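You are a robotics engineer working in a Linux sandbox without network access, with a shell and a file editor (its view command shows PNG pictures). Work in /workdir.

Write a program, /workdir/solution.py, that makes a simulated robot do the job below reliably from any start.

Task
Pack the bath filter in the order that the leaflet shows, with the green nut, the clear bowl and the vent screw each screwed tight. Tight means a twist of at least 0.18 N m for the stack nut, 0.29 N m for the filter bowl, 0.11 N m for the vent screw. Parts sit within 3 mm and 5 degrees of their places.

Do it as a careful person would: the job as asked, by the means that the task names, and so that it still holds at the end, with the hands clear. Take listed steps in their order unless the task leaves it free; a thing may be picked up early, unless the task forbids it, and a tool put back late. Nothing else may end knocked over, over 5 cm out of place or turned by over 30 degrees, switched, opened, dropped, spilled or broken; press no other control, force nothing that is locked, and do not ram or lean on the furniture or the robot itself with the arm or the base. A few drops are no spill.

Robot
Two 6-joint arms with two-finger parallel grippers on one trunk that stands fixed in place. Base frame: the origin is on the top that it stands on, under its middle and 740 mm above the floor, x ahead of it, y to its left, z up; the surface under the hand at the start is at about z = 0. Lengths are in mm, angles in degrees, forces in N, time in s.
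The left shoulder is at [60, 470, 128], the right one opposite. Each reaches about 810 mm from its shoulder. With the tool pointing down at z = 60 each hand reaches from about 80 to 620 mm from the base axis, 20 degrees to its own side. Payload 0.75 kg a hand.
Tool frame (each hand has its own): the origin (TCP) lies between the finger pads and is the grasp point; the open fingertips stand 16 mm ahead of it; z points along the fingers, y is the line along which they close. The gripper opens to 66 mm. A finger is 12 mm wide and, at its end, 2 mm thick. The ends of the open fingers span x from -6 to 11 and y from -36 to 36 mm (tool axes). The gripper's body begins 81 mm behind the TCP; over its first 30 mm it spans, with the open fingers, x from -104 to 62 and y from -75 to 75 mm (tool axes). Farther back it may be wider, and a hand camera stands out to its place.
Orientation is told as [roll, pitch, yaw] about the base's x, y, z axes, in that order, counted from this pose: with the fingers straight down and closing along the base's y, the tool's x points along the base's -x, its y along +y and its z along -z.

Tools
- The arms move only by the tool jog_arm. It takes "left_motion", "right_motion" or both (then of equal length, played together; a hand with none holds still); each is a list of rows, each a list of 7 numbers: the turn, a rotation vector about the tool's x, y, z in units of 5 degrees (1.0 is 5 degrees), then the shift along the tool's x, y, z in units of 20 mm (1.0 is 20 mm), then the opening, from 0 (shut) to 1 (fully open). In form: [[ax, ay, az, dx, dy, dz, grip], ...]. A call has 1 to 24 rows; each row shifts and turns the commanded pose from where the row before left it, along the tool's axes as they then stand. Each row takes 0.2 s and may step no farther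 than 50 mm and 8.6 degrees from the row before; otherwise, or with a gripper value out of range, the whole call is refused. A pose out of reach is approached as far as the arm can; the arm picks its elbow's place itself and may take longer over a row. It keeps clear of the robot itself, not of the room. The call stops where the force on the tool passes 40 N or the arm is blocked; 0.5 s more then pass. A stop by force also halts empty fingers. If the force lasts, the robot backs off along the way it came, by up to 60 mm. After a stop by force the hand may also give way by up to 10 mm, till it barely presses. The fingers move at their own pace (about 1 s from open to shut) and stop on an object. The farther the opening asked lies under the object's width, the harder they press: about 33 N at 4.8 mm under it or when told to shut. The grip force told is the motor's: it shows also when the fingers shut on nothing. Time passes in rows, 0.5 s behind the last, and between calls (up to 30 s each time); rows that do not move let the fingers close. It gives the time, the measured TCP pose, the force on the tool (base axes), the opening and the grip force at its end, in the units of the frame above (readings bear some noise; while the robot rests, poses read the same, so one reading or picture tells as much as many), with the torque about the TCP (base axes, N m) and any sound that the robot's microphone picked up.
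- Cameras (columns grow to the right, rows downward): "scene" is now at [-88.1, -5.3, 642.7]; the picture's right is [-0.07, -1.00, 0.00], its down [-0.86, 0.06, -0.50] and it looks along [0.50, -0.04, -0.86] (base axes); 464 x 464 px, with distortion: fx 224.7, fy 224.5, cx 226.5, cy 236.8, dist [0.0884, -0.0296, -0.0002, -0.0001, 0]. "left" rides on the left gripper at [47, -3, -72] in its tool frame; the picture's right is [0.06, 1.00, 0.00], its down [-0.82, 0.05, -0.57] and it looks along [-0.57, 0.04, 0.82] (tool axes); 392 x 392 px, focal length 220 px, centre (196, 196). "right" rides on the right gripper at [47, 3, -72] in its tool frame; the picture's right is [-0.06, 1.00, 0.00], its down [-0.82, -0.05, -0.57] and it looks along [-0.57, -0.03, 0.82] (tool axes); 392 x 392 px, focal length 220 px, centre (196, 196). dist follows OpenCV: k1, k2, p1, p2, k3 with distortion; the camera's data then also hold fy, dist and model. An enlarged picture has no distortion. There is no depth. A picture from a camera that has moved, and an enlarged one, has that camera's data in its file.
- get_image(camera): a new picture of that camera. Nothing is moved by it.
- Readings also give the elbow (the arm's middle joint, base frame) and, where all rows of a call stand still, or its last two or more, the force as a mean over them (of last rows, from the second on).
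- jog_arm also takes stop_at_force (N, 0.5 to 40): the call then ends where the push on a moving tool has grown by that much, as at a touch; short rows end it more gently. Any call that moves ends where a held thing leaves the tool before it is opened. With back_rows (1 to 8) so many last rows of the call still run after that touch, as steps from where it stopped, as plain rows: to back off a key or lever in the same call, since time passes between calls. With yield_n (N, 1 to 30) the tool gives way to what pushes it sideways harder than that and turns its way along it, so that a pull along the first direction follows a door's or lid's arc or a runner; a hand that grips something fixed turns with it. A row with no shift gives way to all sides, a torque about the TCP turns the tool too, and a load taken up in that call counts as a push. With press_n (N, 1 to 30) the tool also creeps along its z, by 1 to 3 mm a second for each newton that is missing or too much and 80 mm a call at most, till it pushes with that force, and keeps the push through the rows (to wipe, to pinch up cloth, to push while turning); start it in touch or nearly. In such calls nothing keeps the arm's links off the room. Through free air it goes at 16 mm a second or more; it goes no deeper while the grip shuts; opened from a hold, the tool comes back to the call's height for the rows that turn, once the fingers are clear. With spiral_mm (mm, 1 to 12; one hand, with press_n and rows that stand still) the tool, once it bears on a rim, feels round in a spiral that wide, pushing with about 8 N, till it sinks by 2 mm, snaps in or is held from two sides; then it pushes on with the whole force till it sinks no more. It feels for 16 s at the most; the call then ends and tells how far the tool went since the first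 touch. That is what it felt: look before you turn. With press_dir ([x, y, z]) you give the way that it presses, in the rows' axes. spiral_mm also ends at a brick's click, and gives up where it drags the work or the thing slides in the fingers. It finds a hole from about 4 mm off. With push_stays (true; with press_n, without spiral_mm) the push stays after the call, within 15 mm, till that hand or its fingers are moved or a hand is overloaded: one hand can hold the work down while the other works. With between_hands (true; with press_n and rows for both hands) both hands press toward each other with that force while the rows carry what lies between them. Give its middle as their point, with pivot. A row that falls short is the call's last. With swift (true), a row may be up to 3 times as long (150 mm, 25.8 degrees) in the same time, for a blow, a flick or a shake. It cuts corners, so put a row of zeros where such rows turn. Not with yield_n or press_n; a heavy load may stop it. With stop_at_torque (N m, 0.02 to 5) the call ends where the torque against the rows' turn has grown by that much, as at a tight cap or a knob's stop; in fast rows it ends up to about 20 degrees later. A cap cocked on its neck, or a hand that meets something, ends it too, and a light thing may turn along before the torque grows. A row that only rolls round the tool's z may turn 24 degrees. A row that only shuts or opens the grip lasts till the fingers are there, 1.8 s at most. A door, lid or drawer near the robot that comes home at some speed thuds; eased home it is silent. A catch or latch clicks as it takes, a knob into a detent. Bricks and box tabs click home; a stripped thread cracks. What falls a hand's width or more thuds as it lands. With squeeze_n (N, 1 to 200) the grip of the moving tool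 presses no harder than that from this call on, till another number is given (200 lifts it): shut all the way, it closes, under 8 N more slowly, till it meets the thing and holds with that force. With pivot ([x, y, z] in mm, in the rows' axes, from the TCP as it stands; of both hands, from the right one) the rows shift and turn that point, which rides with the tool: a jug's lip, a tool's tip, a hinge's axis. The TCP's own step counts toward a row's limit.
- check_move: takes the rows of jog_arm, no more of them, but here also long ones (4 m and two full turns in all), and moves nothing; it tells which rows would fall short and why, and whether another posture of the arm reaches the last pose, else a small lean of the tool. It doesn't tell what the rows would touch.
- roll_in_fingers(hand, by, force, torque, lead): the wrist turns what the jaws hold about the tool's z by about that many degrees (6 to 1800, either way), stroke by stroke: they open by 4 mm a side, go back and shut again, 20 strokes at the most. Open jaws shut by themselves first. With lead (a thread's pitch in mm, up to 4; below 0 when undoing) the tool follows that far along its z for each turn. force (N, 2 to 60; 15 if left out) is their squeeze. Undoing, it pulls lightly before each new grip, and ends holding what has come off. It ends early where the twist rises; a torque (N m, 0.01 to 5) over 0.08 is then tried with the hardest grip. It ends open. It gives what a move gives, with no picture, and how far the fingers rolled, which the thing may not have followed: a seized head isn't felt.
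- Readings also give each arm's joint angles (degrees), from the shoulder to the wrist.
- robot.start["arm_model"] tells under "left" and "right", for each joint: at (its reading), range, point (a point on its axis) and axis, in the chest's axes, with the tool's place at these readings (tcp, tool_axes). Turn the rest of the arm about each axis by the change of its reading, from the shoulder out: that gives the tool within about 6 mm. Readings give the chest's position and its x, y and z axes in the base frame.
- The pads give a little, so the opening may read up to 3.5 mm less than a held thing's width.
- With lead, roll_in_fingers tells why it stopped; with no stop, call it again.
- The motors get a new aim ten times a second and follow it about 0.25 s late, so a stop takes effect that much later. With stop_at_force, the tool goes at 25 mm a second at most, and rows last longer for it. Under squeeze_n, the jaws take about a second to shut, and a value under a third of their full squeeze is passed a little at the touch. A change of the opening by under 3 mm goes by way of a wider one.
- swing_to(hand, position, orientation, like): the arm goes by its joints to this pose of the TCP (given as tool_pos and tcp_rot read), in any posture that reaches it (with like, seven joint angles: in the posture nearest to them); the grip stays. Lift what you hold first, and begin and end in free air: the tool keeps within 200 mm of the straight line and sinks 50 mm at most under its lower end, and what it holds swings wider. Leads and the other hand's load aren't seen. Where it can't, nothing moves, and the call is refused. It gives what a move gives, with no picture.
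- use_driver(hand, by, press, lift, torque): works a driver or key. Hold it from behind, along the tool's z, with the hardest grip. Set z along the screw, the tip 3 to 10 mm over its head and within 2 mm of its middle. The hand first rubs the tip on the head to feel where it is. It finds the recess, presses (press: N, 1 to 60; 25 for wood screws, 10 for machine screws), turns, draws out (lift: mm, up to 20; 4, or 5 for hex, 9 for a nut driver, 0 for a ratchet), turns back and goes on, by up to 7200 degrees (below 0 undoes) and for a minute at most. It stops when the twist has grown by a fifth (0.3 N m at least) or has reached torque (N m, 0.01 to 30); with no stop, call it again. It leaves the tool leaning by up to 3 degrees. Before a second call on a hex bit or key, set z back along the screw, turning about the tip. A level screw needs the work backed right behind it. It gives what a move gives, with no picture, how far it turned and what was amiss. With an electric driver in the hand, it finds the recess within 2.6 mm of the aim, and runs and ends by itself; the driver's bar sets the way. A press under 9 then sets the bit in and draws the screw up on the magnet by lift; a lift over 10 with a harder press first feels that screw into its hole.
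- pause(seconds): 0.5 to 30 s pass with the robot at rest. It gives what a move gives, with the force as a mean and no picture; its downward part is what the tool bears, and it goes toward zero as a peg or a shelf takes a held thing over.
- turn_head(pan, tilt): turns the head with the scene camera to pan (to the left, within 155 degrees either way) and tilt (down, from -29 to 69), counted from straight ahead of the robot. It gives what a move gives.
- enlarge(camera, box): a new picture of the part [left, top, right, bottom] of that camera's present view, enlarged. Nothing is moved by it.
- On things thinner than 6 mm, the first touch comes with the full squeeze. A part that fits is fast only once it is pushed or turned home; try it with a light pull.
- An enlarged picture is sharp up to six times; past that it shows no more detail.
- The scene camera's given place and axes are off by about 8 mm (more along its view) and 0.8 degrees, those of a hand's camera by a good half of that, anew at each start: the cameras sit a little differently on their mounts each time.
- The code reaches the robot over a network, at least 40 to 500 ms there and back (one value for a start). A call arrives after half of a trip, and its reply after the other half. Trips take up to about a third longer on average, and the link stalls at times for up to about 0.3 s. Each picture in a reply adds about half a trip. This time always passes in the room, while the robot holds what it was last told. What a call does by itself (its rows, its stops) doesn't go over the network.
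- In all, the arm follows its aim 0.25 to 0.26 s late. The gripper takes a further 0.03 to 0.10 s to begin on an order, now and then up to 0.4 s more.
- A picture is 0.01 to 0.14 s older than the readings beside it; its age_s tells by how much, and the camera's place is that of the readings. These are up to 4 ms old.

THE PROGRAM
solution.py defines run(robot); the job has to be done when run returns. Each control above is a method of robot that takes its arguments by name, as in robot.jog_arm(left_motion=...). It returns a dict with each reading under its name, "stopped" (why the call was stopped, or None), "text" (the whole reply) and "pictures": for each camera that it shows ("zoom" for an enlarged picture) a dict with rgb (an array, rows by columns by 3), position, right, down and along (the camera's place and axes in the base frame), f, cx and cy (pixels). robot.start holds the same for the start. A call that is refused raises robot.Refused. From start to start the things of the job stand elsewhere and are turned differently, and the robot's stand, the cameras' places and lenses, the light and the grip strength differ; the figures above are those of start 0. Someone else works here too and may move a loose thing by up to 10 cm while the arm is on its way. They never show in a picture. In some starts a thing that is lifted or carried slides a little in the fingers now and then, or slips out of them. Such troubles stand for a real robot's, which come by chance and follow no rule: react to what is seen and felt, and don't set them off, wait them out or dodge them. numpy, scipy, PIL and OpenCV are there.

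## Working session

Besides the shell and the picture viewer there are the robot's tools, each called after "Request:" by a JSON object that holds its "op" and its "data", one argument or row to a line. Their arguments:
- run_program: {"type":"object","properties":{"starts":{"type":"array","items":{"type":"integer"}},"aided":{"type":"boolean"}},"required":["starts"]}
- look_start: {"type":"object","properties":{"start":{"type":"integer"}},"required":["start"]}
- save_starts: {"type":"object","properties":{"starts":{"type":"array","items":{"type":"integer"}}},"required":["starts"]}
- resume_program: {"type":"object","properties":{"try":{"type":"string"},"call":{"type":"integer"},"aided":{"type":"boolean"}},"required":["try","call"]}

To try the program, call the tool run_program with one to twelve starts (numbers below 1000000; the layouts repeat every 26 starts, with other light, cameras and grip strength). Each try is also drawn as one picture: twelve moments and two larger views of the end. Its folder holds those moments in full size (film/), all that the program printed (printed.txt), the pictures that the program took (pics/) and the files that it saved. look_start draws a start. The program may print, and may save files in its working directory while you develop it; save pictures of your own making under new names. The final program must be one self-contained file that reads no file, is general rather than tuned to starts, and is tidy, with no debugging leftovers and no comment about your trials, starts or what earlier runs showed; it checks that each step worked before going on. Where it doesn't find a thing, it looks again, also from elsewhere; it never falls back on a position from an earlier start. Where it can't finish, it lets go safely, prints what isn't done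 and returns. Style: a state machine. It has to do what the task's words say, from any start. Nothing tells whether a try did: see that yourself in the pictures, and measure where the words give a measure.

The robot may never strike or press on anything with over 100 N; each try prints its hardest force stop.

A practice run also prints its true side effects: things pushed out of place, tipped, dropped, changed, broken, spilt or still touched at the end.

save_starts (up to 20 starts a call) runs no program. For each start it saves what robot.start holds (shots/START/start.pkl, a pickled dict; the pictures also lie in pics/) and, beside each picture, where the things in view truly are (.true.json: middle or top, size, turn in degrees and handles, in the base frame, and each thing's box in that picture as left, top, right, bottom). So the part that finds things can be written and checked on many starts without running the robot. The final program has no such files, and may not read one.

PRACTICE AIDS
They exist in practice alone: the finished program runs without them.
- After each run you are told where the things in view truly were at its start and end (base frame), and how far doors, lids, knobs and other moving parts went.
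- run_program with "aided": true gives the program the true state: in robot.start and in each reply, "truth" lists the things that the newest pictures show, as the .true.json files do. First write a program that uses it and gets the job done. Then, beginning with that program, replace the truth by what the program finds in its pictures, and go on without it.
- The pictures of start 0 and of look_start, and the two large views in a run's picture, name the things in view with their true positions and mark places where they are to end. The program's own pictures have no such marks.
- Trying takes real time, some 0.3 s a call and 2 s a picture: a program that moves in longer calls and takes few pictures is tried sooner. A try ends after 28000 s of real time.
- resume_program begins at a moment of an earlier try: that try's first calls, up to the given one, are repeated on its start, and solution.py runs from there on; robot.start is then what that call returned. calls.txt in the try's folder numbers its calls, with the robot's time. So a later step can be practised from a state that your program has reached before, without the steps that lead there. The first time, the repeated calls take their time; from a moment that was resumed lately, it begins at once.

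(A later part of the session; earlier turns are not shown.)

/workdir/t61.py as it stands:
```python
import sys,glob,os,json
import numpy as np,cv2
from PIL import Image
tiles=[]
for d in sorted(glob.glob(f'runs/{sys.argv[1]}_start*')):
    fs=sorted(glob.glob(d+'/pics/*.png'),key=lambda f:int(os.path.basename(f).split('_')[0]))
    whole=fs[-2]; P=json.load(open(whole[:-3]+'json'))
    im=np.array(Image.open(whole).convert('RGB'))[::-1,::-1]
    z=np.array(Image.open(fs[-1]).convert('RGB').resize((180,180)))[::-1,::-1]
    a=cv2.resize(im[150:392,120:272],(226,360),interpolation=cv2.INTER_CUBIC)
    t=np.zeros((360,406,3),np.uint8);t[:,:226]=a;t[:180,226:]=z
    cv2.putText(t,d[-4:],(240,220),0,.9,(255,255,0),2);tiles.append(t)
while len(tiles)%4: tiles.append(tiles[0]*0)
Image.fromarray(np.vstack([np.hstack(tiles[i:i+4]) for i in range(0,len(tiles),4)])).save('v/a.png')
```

Request:
{"op": "run_program", "data": {
  "starts": [77036,77037,77014,77015,77016,77017,77018,77019,77021,77022,77023,77024]
}}

```text
start 77036: the program ran to its end; ended at 1391 s after 720 calls; force stops 0; side effects: none; picture: runs/058_start77036/film.png
truly, at the start (base frame, mm): seal ring middle [475.0, 100.0, 14.0], turned -90.0 degrees; grid disc middle [236.0, 199.0, 4.0], turned 180.0 degrees; felt pad middle [295.0, -245.0, 4.0], turned -73.0 degrees; grid disc middle [149.0, -96.0, 4.0], turned -34.0 degrees; carbon pad middle [326.0, 112.0, 4.0], turned -46.0 degrees; grid disc middle [470.0, -55.0, 4.0], turned -164.0 degrees; felt pad middle [487.0, 19.0, 4.0], turned 99.0 degrees; grid disc middle [398.0, 81.0, 4.0], turned 18.0 degrees; carbon pad middle [142.0, -244.0, 4.0], turned 1.0 degrees; grid disc middle [150.0, 153.0, 4.0], turned -57.0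 degrees; felt pad middle [479.0, -218.0, 4.0], turned 37.0 degrees; press disc middle [449.0, -146.0, 4.0], turned 83.0 degrees; stack nut middle [267.0, -4.0, 7.0], turned -25.0 degrees; filter bowl middle [494.0, -335.0, 65.0], turned 63.0 degrees; vent screw middle [243.0, 57.0, 11.0], turned 168.0 degrees; trial strip middle [299.0, 292.0, 14.0], turned -93.0 degrees
truly, at the end (base frame, mm): seal ring middle [366.0, -50.0, 32.0], turned -69.0 degrees; grid disc middle [365.0, -50.0, 96.0], turned 157.0 degrees; felt pad middle [365.0, -50.0, 120.0], turned -106.0 degrees; grid disc middle [366.0, -50.0, 64.0], turned -57.0 degrees; carbon pad middle [366.0, -50.0, 72.0], turned -57.0 degrees; grid disc middle [365.0, -50.0, 112.0], turned 121.0 degrees; felt pad middle [365.0, -50.0, 56.0], turned 107.0 degrees; grid disc middle [366.0, -50.0, 48.0], turned 14.0 degrees; carbon pad middle [365.0, -50.0, 104.0], turned -61.0 degrees; grid disc middle [365.0, -50.0, 80.0], turned -104.0 degrees; felt pad middle [365.0, -49.0, 88.0], turned 73.0 degrees; press disc middle [365.0, -50.0, 128.0], turned 97.0 degrees; stack nut middle [365.0, -50.0, 138.0], turned 109.0 degrees; filter bowl middle [365.0, -50.0, 99.0], turned 93.0 degrees; vent screw middle [365.0, -50.0, 168.0], turned 50.0 degrees; trial rack middle [355.0, 530.0, 70.0], turned -90.0 degrees
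The filter is packed, and its nut, bowl and vent screw are tight.

start 77037: the program ran to its end; ended at 1419 s after 746 calls; force stops 0; side effects: none; picture: runs/058_start77037/film.png
truly, at the start (base frame, mm): seal ring middle [475.0, 100.0, 14.0], turned -90.0 degrees; grid disc middle [210.0, 184.0, 4.0], turned -108.0 degrees; felt pad middle [247.0, 23.0, 4.0], turned 3.0 degrees; grid disc middle [235.0, 103.0, 4.0], turned -158.0 degrees; carbon pad middle [263.0, -250.0, 4.0], turned 163.0 degrees; grid disc middle [505.0, 186.0, 4.0], turned -1.0 degrees; felt pad middle [370.0, -198.0, 4.0], turned -12.0 degrees; grid disc middle [109.0, -158.0, 4.0], turned 7.0 degrees; carbon pad middle [452.0, -139.0, 4.0], turned -25.0 degrees; grid disc middle [136.0, 34.0, 4.0], turned -19.0 degrees; felt pad middle [292.0, -65.0, 4.0], turned -139.0 degrees; press disc middle [281.0, -416.0, 4.0], turned 170.0 degrees; stack nut middle [387.0, 162.0, 7.0], turned 72.0 degrees; filter bowl middle [390.0, -341.0, 65.0], turned -140.0 degrees; vent screw middle [165.0, -86.0, 11.0], turned -171.0 degrees; trial strip middle [299.0, 292.0, 14.0], turned -93.0 degrees
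truly, at the end (base frame, mm): seal ring middle [365.0, -51.0, 32.0], turned -70.0 degrees; grid disc middle [365.0, -50.0, 96.0], turned -133.0 degrees; felt pad middle [365.0, -50.0, 88.0], turned -16.0 degrees; grid disc middle [365.0, -50.0, 80.0], turned 168.0 degrees; carbon pad middle [365.0, -50.0, 104.0], turned 162.0 degrees; grid disc middle [365.0, -51.0, 112.0], turned -42.0 degrees; felt pad middle [365.0, -50.0, 56.0], turned 0.0 degrees; grid disc middle [365.0, -50.0, 64.0], turned -19.0 degrees; carbon pad middle [365.0, -50.0, 72.0], turned -12.0 degrees; grid disc middle [365.0, -50.0, 48.0], turned -60.0 degrees; felt pad middle [365.0, -51.0, 120.0], turned -172.0 degrees; press disc middle [365.0, -50.0, 128.0], turned 169.0 degrees; stack nut middle [365.0, -50.0, 139.0], turned 141.0 degrees; filter bowl middle [365.0, -50.0, 99.0], turned -129.0 degrees; vent screw middle [365.0, -50.0, 168.0], turned 68.0 degrees; trial rack middle [355.0, 530.0, 70.0], turned -90.0 degrees
The filter is packed, and its nut, bowl and vent screw are tight.

start 77014: the program ran to its end; ended at 1430 s after 886 calls; force stops 0; side effects: none; picture: runs/058_start77014/film.png
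truly, at the start (base frame, mm): seal ring middle [475.0, 100.0, 14.0], turned -90.0 degrees; grid disc middle [104.0, -10.0, 4.0], turned -82.0 degrees; felt pad middle [364.0, -173.0, 4.0], turned -150.0 degrees; grid disc middle [179.0, 132.0, 4.0], turned 97.0 degrees; carbon pad middle [291.0, -222.0, 4.0], turned 111.0 degrees; grid disc middle [256.0, -14.0, 4.0], turned -32.0 degrees; felt pad middle [170.0, -123.0, 4.0], turned -105.0 degrees; grid disc middle [524.0, 198.0, 4.0], turned 54.0 degrees; carbon pad middle [66.0, -199.0, 4.0], turned -32.0 degrees; grid disc middle [419.0, 200.0, 4.0], turned 99.0 degrees; felt pad middle [445.0, -210.0, 4.0], turned 31.0 degrees; press disc middle [438.0, -298.0, 4.0], turned -11.0 degrees; stack nut middle [339.0, 87.0, 7.0], turned -169.0 degrees; filter bowl middle [185.0, -241.0, 65.0], turned 58.0 degrees; vent screw middle [248.0, 117.0, 11.0], turned 55.0 degrees; trial strip middle [299.0, 292.0, 14.0], turned -93.0 degrees
truly, at the end (base frame, mm): seal ring middle [365.0, -50.0, 32.0], turned -73.0 degrees; grid disc middle [365.0, -50.0, 64.0], turned -103.0 degrees; felt pad middle [365.0, -50.0, 56.0], turned -145.0 degrees; grid disc middle [365.0, -50.0, 80.0], turned 73.0 degrees; carbon pad middle [364.0, -50.0, 104.0], turned 59.0 degrees; grid disc middle [365.0, -50.0, 48.0], turned -61.0 degrees; felt pad middle [365.0, -50.0, 120.0], turned -82.0 degrees; grid disc middle [365.0, -50.0, 96.0], turned 24.0 degrees; carbon pad middle [365.0, -50.0, 72.0], turned 10.0 degrees; grid disc middle [365.0, -50.0, 112.0], turned 98.0 degrees; felt pad middle [365.0, -50.0, 88.0], turned 29.0 degrees; press disc middle [365.0, -50.0, 128.0], turned 21.0 degrees; stack nut middle [365.0, -50.0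, 139.0], turned 60.0 degrees; filter bowl middle [365.0, -50.0, 99.0], turned 29.0 degrees; vent screw middle [365.0, -50.0, 168.0], turned -54.0 degrees; trial rack middle [355.0, 530.0, 70.0], turned -90.0 degrees
The filter is packed, and its nut, bowl and vent screw are tight.

start 77015: the program ran to its end; ended at 1665 s after 749 calls; force stops 0; side effects: none; picture: runs/058_start77015/film.png
truly, at the start (base frame, mm): seal ring middle [425.0, 150.0, 14.0], turned -90.0 degrees; grid disc middle [309.0, 132.0, 4.0], turned -33.0 degrees; felt pad middle [366.0, -343.0, 4.0], turned -133.0 degrees; grid disc middle [175.0, 55.0, 4.0], turned -161.0 degrees; carbon pad middle [350.0, -226.0, 4.0], turned 9.0 degrees; grid disc middle [273.0, 225.0, 4.0], turned -17.0 degrees; felt pad middle [231.0, -121.0, 4.0], turned -81.0 degrees; grid disc middle [352.0, -107.0, 4.0], turned 28.0 degrees; carbon pad middle [387.0, 48.0, 4.0], turned -54.0 degrees; grid disc middle [399.0, 255.0, 4.0], turned 171.0 degrees; felt pad middle [65.0, -207.0, 4.0], turned 105.0 degrees; press disc middle [155.0, -99.0, 4.0], turned 123.0 degrees; stack nut middle [424.0, -39.0, 7.0], turned -90.0 degrees; filter bowl middle [246.0, -200.0, 65.0], turned -96.0 degrees; vent screw middle [94.0, 94.0, 11.0], turned -25.0 degrees; trial strip middle [317.0, 347.0, 14.0], turned -95.0 degrees
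truly, at the end (base frame, mm): seal ring middle [315.0, 0.0, 32.0], turned -72.0 degrees; grid disc middle [315.0, 0.0, 64.0], turned -42.0 degrees; felt pad middle [315.0, 1.0, 120.0], turned -85.0 degrees; grid disc middle [315.0, 1.0, 48.0], turned 180.0 degrees; carbon pad middle [315.0, 0.0, 72.0], turned -6.0 degrees; grid disc middle [315.0, 0.0, 112.0], turned -47.0 degrees; felt pad middle [315.0, 0.0, 56.0], turned -69.0 degrees; grid disc middle [315.0, 0.0, 96.0], turned 32.0 degrees; carbon pad middle [314.0, 0.0, 104.0], turned 17.0 degrees; grid disc middle [315.0, -1.0, 80.0], turned 141.0 degrees; felt pad middle [315.0, 0.0, 88.0], turned 58.0 degrees; press disc middle [315.0, 0.0, 127.0], turned 124.0 degrees; stack nut middle [315.0, 0.0, 138.0], turned 67.0 degrees; filter bowl middle [315.0, 0.0, 99.0], turned -112.0 degrees; vent screw middle [315.0, 0.0, 168.0], turned -144.0 degrees; trial rack middle [305.0, 580.0, 70.0], turned -90.0 degrees
The filter is packed, and its nut, bowl and vent screw are tight.

start 77016: the program ran to its end; ended at 1440 s after 718 calls; force stops 0; side effects: none; picture: runs/058_start77016/film.png
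truly, at the start (base frame, mm): seal ring middle [425.0, 150.0, 14.0], turned -90.0 degrees; grid disc middle [191.0, 218.0, 4.0], turned 0.0 degrees; felt pad middle [444.0, -256.0, 4.0], turned 136.0 degrees; grid disc middle [260.0, 88.0, 4.0], turned -2.0 degrees; carbon pad middle [383.0, -176.0, 4.0], turned 106.0 degrees; grid disc middle [436.0, 4.0, 4.0], turned -77.0 degrees; felt pad middle [327.0, -346.0, 4.0], turned -2.0 degrees; grid disc middle [175.0, 143.0, 4.0], turned -16.0 degrees; carbon pad middle [73.0, -197.0, 4.0], turned 95.0 degrees; grid disc middle [380.0, 226.0, 4.0], turned -137.0 degrees; felt pad middle [171.0, -154.0, 4.0], turned -130.0 degrees; press disc middle [427.0, -72.0, 4.0], turned 93.0 degrees; stack nut middle [237.0, -126.0, 7.0], turned 103.0 degrees; filter bowl middle [279.0, -199.0, 65.0], turned 90.0 degrees; vent screw middle [332.0, 150.0, 11.0], turned 14.0 degrees; trial strip middle [317.0, 347.0, 14.0], turned -95.0 degrees
truly, at the end (base frame, mm): seal ring middle [315.0, 0.0, 32.0], turned -72.0 degrees; grid disc middle [315.0, 0.0, 112.0], turned -9.0 degrees; felt pad middle [315.0, 0.0, 120.0], turned 26.0 degrees; grid disc middle [315.0, 0.0, 80.0], turned -36.0 degrees; grid disc middle [315.0, 0.0, 96.0], turned -174.0 degrees; press disc middle [315.0, -1.0, 128.0], turned 92.0 degrees; stack nut middle [315.0, 0.0, 139.0], turned -144.0 degrees; filter bowl middle [315.0, 0.0, 99.0], turned 95.0 degrees; vent screw middle [315.0, 0.0, 168.0], turned -150.0 degrees; trial rack middle [305.0, 580.0, 70.0], turned -90.0 degrees; rectifier middle [235.0, -635.0, 59.0], turned -90.0 degrees; thumb nut middle [185.0, 430.0, 7.0], turned -90.0 degrees; trial strip middle [283.0, 345.0, 14.0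], turned -89.0 degrees; trial strip middle [317.0, 347.0, 14.0], turned -95.0 degrees; trial strip middle [249.0, 342.0, 14.0], turned -93.0 degrees; rack hanger middle [185.0, 580.0, 66.0], turned -88.0 degrees
The filter is packed, and its nut, bowl and vent screw are tight.

start 77017: the program ran to its end; ended at 1566 s after 749 calls; force stops 1, the hardest at 40 N; side effects: none; picture: runs/058_start77017/film.png
truly, at the start (base frame, mm): seal ring middle [475.0, 100.0, 14.0], turned -90.0 degrees; grid disc middle [435.0, 205.0, 4.0], turned 85.0 degrees; felt pad middle [490.0, -81.0, 4.0], turned -17.0 degrees; grid disc middle [278.0, 120.0, 4.0], turned -161.0 degrees; carbon pad middle [103.0, -144.0, 4.0], turned 110.0 degrees; grid disc middle [140.0, 179.0, 4.0], turned -75.0 degrees; felt pad middle [332.0, -257.0, 4.0], turned -113.0 degrees; grid disc middle [267.0, 28.0, 4.0], turned -24.0 degrees; carbon pad middle [399.0, -138.0, 4.0], turned 28.0 degrees; grid disc middle [488.0, 15.0, 4.0], turned 159.0 degrees; felt pad middle [176.0, -25.0, 4.0], turned -167.0 degrees; press disc middle [251.0, -214.0, 4.0], turned 81.0 degrees; stack nut middle [178.0, -130.0, 7.0], turned -68.0 degrees; filter bowl middle [474.0, -224.0, 65.0], turned -76.0 degrees; vent screw middle [319.0, -179.0, 11.0], turned 59.0 degrees; trial strip middle [265.0, 292.0, 14.0], turned -93.0 degrees
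truly, at the end (base frame, mm): seal ring middle [364.0, -49.0, 32.0], turned -76.0 degrees; grid disc middle [365.0, -50.0, 112.0], turned 57.0 degrees; felt pad middle [365.0, -50.0, 88.0], turned -9.0 degrees; grid disc middle [364.0, -50.0, 80.0], turned 163.0 degrees; carbon pad middle [364.0, -50.0, 72.0], turned 76.0 degrees; grid disc middle [365.0, -49.0, 96.0], turned -103.0 degrees; felt pad middle [365.0, -49.0, 120.0], turned -99.0 degrees; grid disc middle [365.0, -50.0, 48.0], turned -38.0 degrees; carbon pad middle [365.0, -49.0, 104.0], turned -12.0 degrees; grid disc middle [365.0, -50.0, 64.0], turned 167.0 degrees; felt pad middle [365.0, -49.0, 56.0], turned 170.0 degrees; press disc middle [366.0, -50.0, 128.0], turned 80.0 degrees; stack nut middle [365.0, -50.0, 138.0], turned 111.0 degrees; filter bowl middle [365.0, -50.0, 99.0], turned -75.0 degrees; vent screw middle [365.0, -50.0, 168.0], turned -96.0 degrees; trial rack middle [355.0, 530.0, 70.0], turned -90.0 degrees
The filter is packed, and its nut, bowl and vent screw are tight.

start 77018: the program ran to its end; ended at 1465 s after 729 calls; force stops 0; side effects: none; picture: runs/058_start77018/film.png
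truly, at the start (base frame, mm): seal ring middle [475.0, 150.0, 14.0], turned -90.0 degrees; grid disc middle [383.0, 175.0, 4.0], turned -40.0 degrees; felt pad middle [256.0, -268.0, 4.0], turned 136.0 degrees; grid disc middle [160.0, 221.0, 4.0], turned 114.0 degrees; carbon pad middle [71.0, -84.0, 4.0], turned -42.0 degrees; grid disc middle [129.0, 102.0, 4.0], turned 122.0 degrees; felt pad middle [232.0, -140.0, 4.0], turned -121.0 degrees; grid disc middle [151.0, -71.0, 4.0], turned -59.0 degrees; carbon pad middle [442.0, -98.0, 4.0], turned -22.0 degrees; grid disc middle [239.0, 183.0, 4.0], turned -74.0 degrees; felt pad middle [222.0, 22.0, 4.0], turned -3.0 degrees; press disc middle [454.0, -207.0, 4.0], turned 39.0 degrees; stack nut middle [484.0, 253.0, 7.0], turned 111.0 degrees; filter bowl middle [348.0, -249.0, 65.0], turned 112.0 degrees; vent screw middle [277.0, 87.0, 11.0], turned -51.0 degrees; trial strip middle [333.0, 345.0, 14.0], turned -89.0 degrees
truly, at the end (base frame, mm): seal ring middle [365.0, 1.0, 32.0], turned -71.0 degrees; grid disc middle [365.0, 1.0, 96.0], turned -55.0 degrees; felt pad middle [364.0, 0.0, 120.0], turned 169.0 degrees; grid disc middle [365.0, 0.0, 112.0], turned 114.0 degrees; carbon pad middle [365.0, 0.0, 104.0], turned -84.0 degrees; grid disc middle [365.0, 0.0, 80.0], turned 95.0 degrees; felt pad middle [365.0, 0.0, 88.0], turned -105.0 degrees; grid disc middle [365.0, 0.0, 48.0], turned -79.0 degrees; carbon pad middle [365.0, 0.0, 72.0], turned -10.0 degrees; grid disc middle [365.0, 0.0, 64.0], turned -74.0 degrees; felt pad middle [365.0, 0.0, 56.0], turned -15.0 degrees; press disc middle [365.0, 1.0, 127.0], turned -11.0 degrees; stack nut middle [365.0, 0.0, 138.0], turned 113.0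 degrees; filter bowl middle [365.0, 0.0, 99.0], turned 109.0 degrees; vent screw middle [365.0, 0.0, 168.0], turned -166.0 degrees; rectifier middle [285.0, -635.0, 59.0], turned -90.0 degrees
The filter is packed, and its nut, bowl and vent screw are tight.

start 77019: the program ran to its end; ended at 1332 s after 781 calls; force stops 0; side effects: none; picture: runs/058_start77019/film.png
truly, at the start (base frame, mm): seal ring middle [475.0, 100.0, 14.0], turned -90.0 degrees; grid disc middle [147.0, -84.0, 4.0], turned 179.0 degrees; felt pad middle [183.0, -165.0, 4.0], turned -138.0 degrees; grid disc middle [405.0, 181.0, 4.0], turned 77.0 degrees; carbon pad middle [320.0, -238.0, 4.0], turned -72.0 degrees; grid disc middle [464.0, -129.0, 4.0], turned -163.0 degrees; felt pad middle [187.0, 22.0, 4.0], turned -179.0 degrees; grid disc middle [396.0, -168.0, 4.0], turned -81.0 degrees; carbon pad middle [248.0, -241.0, 4.0], turned 116.0 degrees; grid disc middle [367.0, 77.0, 4.0], turned 174.0 degrees; felt pad middle [290.0, -320.0, 4.0], turned 79.0 degrees; press disc middle [492.0, -359.0, 4.0], turned 85.0 degrees; stack nut middle [201.0, 180.0, 7.0], turned -11.0 degrees; filter bowl middle [460.0, -259.0, 65.0], turned 13.0 degrees; vent screw middle [283.0, -117.0, 11.0], turned -10.0 degrees; trial strip middle [333.0, 295.0, 14.0], turned -89.0 degrees
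truly, at the end (base frame, mm): seal ring middle [366.0, -50.0, 32.0], turned -69.0 degrees; grid disc middle [365.0, -50.0, 48.0], turned 167.0 degrees; felt pad middle [365.0, -50.0, 88.0], turned -127.0 degrees; grid disc middle [365.0, -50.0, 80.0], turned 51.0 degrees; carbon pad middle [365.0, -49.0, 72.0], turned -69.0 degrees; grid disc middle [365.0, -50.0, 112.0], turned -129.0 degrees; felt pad middle [365.0, -50.0, 56.0], turned 160.0 degrees; grid disc middle [365.0, -50.0, 96.0], turned -59.0 degrees; carbon pad middle [365.0, -49.0, 104.0], turned 99.0 degrees; grid disc middle [365.0, -50.0, 64.0], turned 168.0 degrees; felt pad middle [365.0, -49.0, 120.0], turned 78.0 degrees; press disc middle [365.0, -50.0, 128.0], turned 120.0 degrees; stack nut middle [365.0, -50.0, 139.0], turned 176.0 degrees; filter bowl middle [365.0, -50.0, 99.0], turned 17.0 degrees; vent screw middle [365.0, -50.0, 168.0], turned -45.0 degrees; trial rack middle [355.0, 530.0, 70.0], turned -90.0 degrees
The filter is packed, and its nut, bowl and vent screw are tight.

start 77021: the program ran to its end; ended at 1599 s after 772 calls; force stops 0; side effects: none; picture: runs/058_start77021/film.png
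truly, at the start (base frame, mm): seal ring middle [475.0, 100.0, 14.0], turned -90.0 degrees; grid disc middle [231.0, 147.0, 4.0], turned 56.0 degrees; felt pad middle [238.0, -236.0, 4.0], turned 90.0 degrees; grid disc middle [248.0, -12.0, 4.0], turned 163.0 degrees; carbon pad middle [304.0, -228.0, 4.0], turned -17.0 degrees; grid disc middle [319.0, -134.0, 4.0], turned -2.0 degrees; felt pad middle [413.0, -174.0, 4.0], turned -170.0 degrees; grid disc middle [131.0, 101.0, 4.0], turned -117.0 degrees; carbon pad middle [420.0, -276.0, 4.0], turned 90.0 degrees; grid disc middle [432.0, 228.0, 4.0], turned 126.0 degrees; felt pad middle [137.0, -159.0, 4.0], turned 98.0 degrees; press disc middle [459.0, -95.0, 4.0], turned -27.0 degrees; stack nut middle [374.0, 93.0, 7.0], turned 158.0 degrees; filter bowl middle [435.0, -367.0, 65.0], turned -24.0 degrees; vent screw middle [282.0, 69.0, 11.0], turned 0.0 degrees; trial strip middle [299.0, 292.0, 14.0], turned -93.0 degrees
truly, at the end (base frame, mm): seal ring middle [365.0, -50.0, 32.0], turned -68.0 degrees; grid disc middle [365.0, -50.0, 80.0], turned 31.0 degrees; felt pad middle [365.0, -50.0, 120.0], turned 76.0 degrees; grid disc middle [365.0, -50.0, 48.0], turned 150.0 degrees; carbon pad middle [365.0, -50.0, 72.0], turned -16.0 degrees; grid disc middle [365.0, -50.0, 64.0], turned -1.0 degrees; felt pad middle [365.0, -50.0, 56.0], turned -154.0 degrees; grid disc middle [365.0, -50.0, 96.0], turned -149.0 degrees; carbon pad middle [365.0, -50.0, 104.0], turned 157.0 degrees; grid disc middle [365.0, -51.0, 112.0], turned 141.0 degrees; felt pad middle [365.0, -51.0, 88.0], turned 121.0 degrees; press disc middle [365.0, -50.0, 128.0], turned -76.0 degrees; stack nut middle [365.0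, -50.0, 139.0], turned -54.0 degrees; filter bowl middle [365.0, -50.0, 99.0], turned -9.0 degrees; vent screw middle [365.0, -50.0, 168.0], turned -113.0 degrees; trial rack middle [355.0, 530.0, 70.0], turned -90.0 degrees
The filter is packed, and its nut, bowl and vent screw are tight.

start 77022: the program ran to its end; ended at 1359 s after 743 calls; force stops 0; side effects: none; picture: runs/058_start77022/film.png
truly, at the start (base frame, mm): seal ring middle [475.0, 100.0, 14.0], turned -90.0 degrees; grid disc middle [383.0, 91.0, 4.0], turned 140.0 degrees; felt pad middle [279.0, -149.0, 4.0], turned 10.0 degrees; grid disc middle [381.0, 171.0, 4.0], turned 61.0 degrees; carbon pad middle [398.0, -340.0, 4.0], turned -97.0 degrees; grid disc middle [287.0, 156.0, 4.0], turned 68.0 degrees; felt pad middle [161.0, -218.0, 4.0], turned 129.0 degrees; grid disc middle [287.0, 22.0, 4.0], turned 69.0 degrees; carbon pad middle [386.0, -207.0, 4.0], turned -58.0 degrees; grid disc middle [162.0, 131.0, 4.0], turned 167.0 degrees; felt pad middle [176.0, -100.0, 4.0], turned -63.0 degrees; press disc middle [239.0, -217.0, 4.0], turned -80.0 degrees; stack nut middle [467.0, -3.0, 7.0], turned 153.0 degrees; filter bowl middle [474.0, -203.0, 65.0], turned -84.0 degrees; vent screw middle [310.0, 88.0, 11.0], turned -148.0 degrees; trial strip middle [299.0, 292.0, 14.0], turned -93.0 degrees
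truly, at the end (base frame, mm): seal ring middle [365.0, -50.0, 32.0], turned -71.0 degrees; grid disc middle [364.0, -50.0, 64.0], turned 134.0 degrees; felt pad middle [365.0, -50.0, 88.0], turned 9.0 degrees; grid disc middle [365.0, -50.0, 112.0], turned 54.0 degrees; carbon pad middle [365.0, -50.0, 104.0], turned -58.0 degrees; grid disc middle [365.0, -50.0, 80.0], turned 52.0 degrees; felt pad middle [365.0, -50.0, 120.0], turned 105.0 degrees; grid disc middle [365.0, -50.0, 48.0], turned 72.0 degrees; carbon pad middle [365.0, -50.0, 72.0], turned -44.0 degrees; grid disc middle [365.0, -50.0, 96.0], turned 139.0 degrees; felt pad middle [365.0, -51.0, 56.0], turned -81.0 degrees; press disc middle [365.0, -50.0, 128.0], turned -91.0 degrees; stack nut middle [365.0, -50.0, 139.0], turned -102.0 degrees; filter bowl middle [365.0, -50.0, 99.0], turned -127.0 degrees; vent screw middle [365.0, -50.0, 168.0], turned 100.0 degrees; trial rack middle [355.0, 530.0, 70.0], turned -90.0 degrees
The filter is packed, and its nut, bowl and vent screw are tight.

start 77023: the program ran to its end; ended at 1383 s after 737 calls; force stops 0; side effects: none; picture: runs/058_start77023/film.png
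truly, at the start (base frame, mm): seal ring middle [475.0, 100.0, 14.0], turned -90.0 degrees; grid disc middle [466.0, -83.0, 4.0], turned 109.0 degrees; felt pad middle [260.0, -32.0, 4.0], turned 89.0 degrees; grid disc middle [363.0, 126.0, 4.0], turned -68.0 degrees; carbon pad middle [305.0, -279.0, 4.0], turned -153.0 degrees; grid disc middle [501.0, 210.0, 4.0], turned -46.0 degrees; felt pad middle [171.0, 7.0, 4.0], turned 144.0 degrees; grid disc middle [229.0, 94.0, 4.0], turned 94.0 degrees; carbon pad middle [166.0, -186.0, 4.0], turned 50.0 degrees; grid disc middle [384.0, 43.0, 4.0], turned -1.0 degrees; felt pad middle [357.0, -179.0, 4.0], turned 46.0 degrees; press disc middle [91.0, -220.0, 4.0], turned 21.0 degrees; stack nut middle [467.0, -184.0, 7.0], turned -158.0 degrees; filter bowl middle [429.0, -312.0, 65.0], turned 100.0 degrees; vent screw middle [258.0, -362.0, 11.0], turned -106.0 degrees; trial strip middle [299.0, 292.0, 14.0], turned -93.0 degrees
truly, at the end (base frame, mm): seal ring middle [364.0, -49.0, 32.0], turned -70.0 degrees; grid disc middle [365.0, -50.0, 112.0], turned 48.0 degrees; felt pad middle [365.0, -50.0, 56.0], turned 77.0 degrees; grid disc middle [365.0, -50.0, 48.0], turned -77.0 degrees; carbon pad middle [365.0, -50.0, 104.0], turned -138.0 degrees; grid disc middle [365.0, -50.0, 80.0], turned -80.0 degrees; felt pad middle [365.0, -50.0, 88.0], turned 121.0 degrees; grid disc middle [365.0, -50.0, 64.0], turned 77.0 degrees; carbon pad middle [365.0, -49.0, 72.0], turned 71.0 degrees; grid disc middle [365.0, -50.0, 96.0], turned 22.0 degrees; felt pad middle [365.0, -49.0, 120.0], turned 56.0 degrees; press disc middle [366.0, -50.0, 128.0], turned -15.0 degrees; stack nut middle [365.0, -50.0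, 138.0], turned 35.0 degrees; filter bowl middle [365.0, -50.0, 99.0], turned 109.0 degrees; vent screw middle [365.0, -50.0, 168.0], turned -122.0 degrees; trial rack middle [355.0, 530.0, 70.0], turned -90.0 degrees
The filter is packed, and its nut, bowl and vent screw are tight.

start 77024: the program ran to its end; ended at 1496 s after 739 calls; force stops 0; side effects: none; picture: runs/058_start77024/film.png
truly, at the start (base frame, mm): seal ring middle [425.0, 150.0, 14.0], turned -90.0 degrees; grid disc middle [124.0, 134.0, 4.0], turned 100.0 degrees; felt pad middle [119.0, -73.0, 4.0], turned -147.0 degrees; grid disc middle [325.0, 182.0, 4.0], turned 78.0 degrees; carbon pad middle [283.0, -327.0, 4.0], turned 139.0 degrees; grid disc middle [223.0, 211.0, 4.0], turned 141.0 degrees; felt pad middle [157.0, -241.0, 4.0], turned -164.0 degrees; grid disc middle [231.0, 142.0, 4.0], turned -94.0 degrees; carbon pad middle [202.0, 59.0, 4.0], turned 49.0 degrees; grid disc middle [423.0, 21.0, 4.0], turned 140.0 degrees; felt pad middle [303.0, -120.0, 4.0], turned -48.0 degrees; press disc middle [376.0, -89.0, 4.0], turned -83.0 degrees; stack nut middle [336.0, 118.0, 7.0], turned -60.0 degrees; filter bowl middle [396.0, -177.0, 65.0], turned 103.0 degrees; vent screw middle [113.0, -136.0, 11.0], turned 140.0 degrees; trial strip middle [283.0, 345.0, 14.0], turned -89.0 degrees
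truly, at the end (base frame, mm): seal ring middle [315.0, 1.0, 32.0], turned -71.0 degrees; grid disc middle [315.0, 0.0, 64.0], turned 78.0 degrees; felt pad middle [315.0, 0.0, 88.0], turned -167.0 degrees; grid disc middle [315.0, 0.0, 80.0], turned 53.0 degrees; carbon pad middle [315.0, 0.0, 104.0], turned 147.0 degrees; grid disc middle [315.0, 0.0, 96.0], turned 117.0 degrees; felt pad middle [315.0, 0.0, 120.0], turned 172.0 degrees; grid disc middle [316.0, 0.0, 48.0], turned -94.0 degrees; carbon pad middle [316.0, 0.0, 72.0], turned 36.0 degrees; grid disc middle [315.0, 0.0, 112.0], turned 130.0 degrees; felt pad middle [316.0, 0.0, 56.0], turned -44.0 degrees; press disc middle [315.0, 0.0, 128.0], turned -62.0 degrees; stack nut middle [315.0, 0.0, 139.0], turned 121.0 degrees; filter bowl middle [315.0, 0.0, 99.0], turned 103.0 degrees; vent screw middle [315.0, 0.0, 168.0], turned 22.0 degrees; rectifier middle [235.0, -635.0, 59.0], turned -90.0 degrees
The filter is packed, and its nut, bowl and vent screw are tight.
```

```bash
cd /workdir && python3 t61.py 058 && python3 -c "
from PIL import Image
i=Image.open('v/a.png');i.resize((1300,865)).save('v/a.png')"; cmp solution.py runs/058_start77024/solution.py && cmp solution.py runs/057_start5200/solution.py && echo same; tail -16 solution.py
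```

```text
same
                self.put_down()
            self.open_and_rise()
        self.park_both()


def run(robot):
    job = Job(robot)
    state = job.survey
    while state:
        try:
            state = state()
        except (robot.Refused, ValueError, LookupError, cv2.error) as trouble:
            print(f"The state {state.__name__} could not go on: {trouble}")
            for arm in job.arms.values():
                arm.command = None
            state = None if state == job.give_up else job.give_up
```

View /workdir/v/a.png

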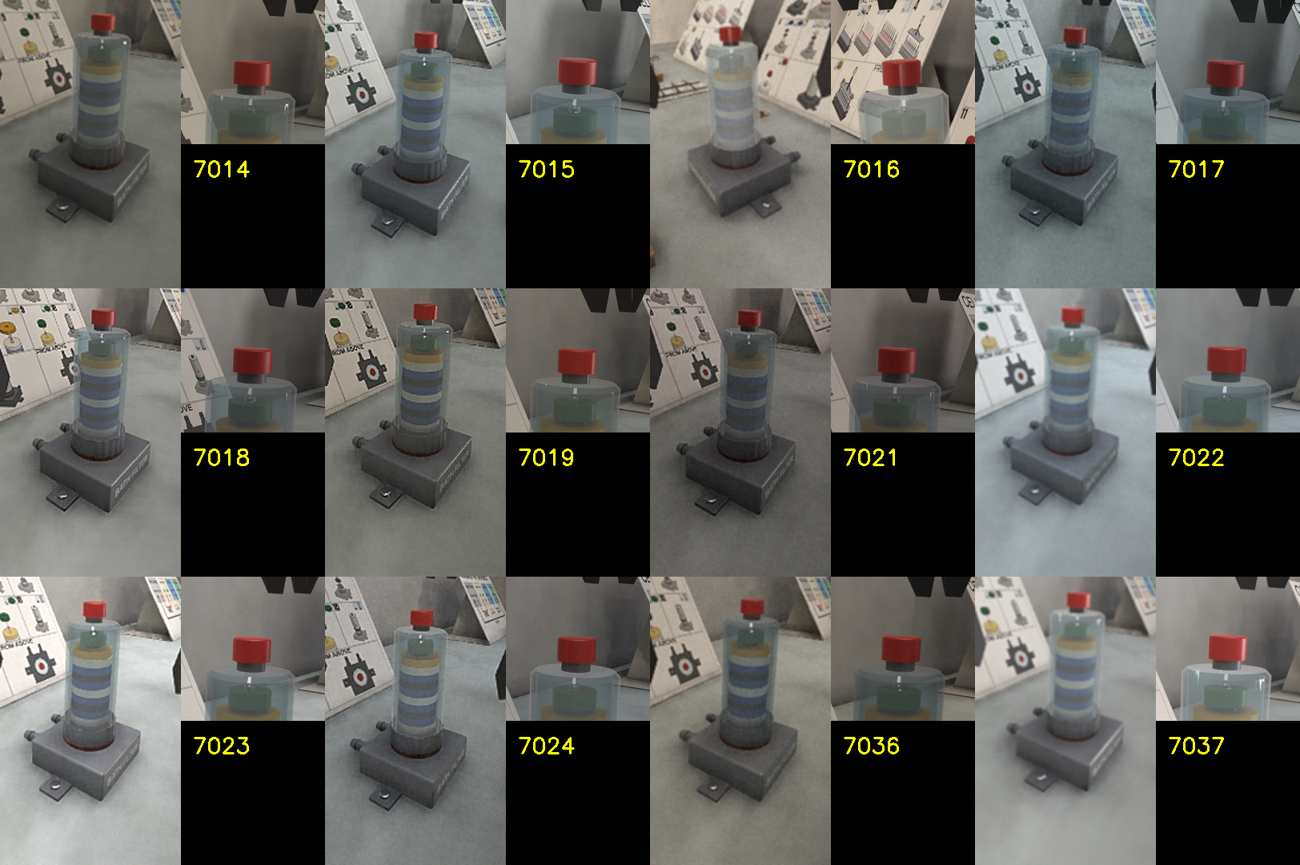

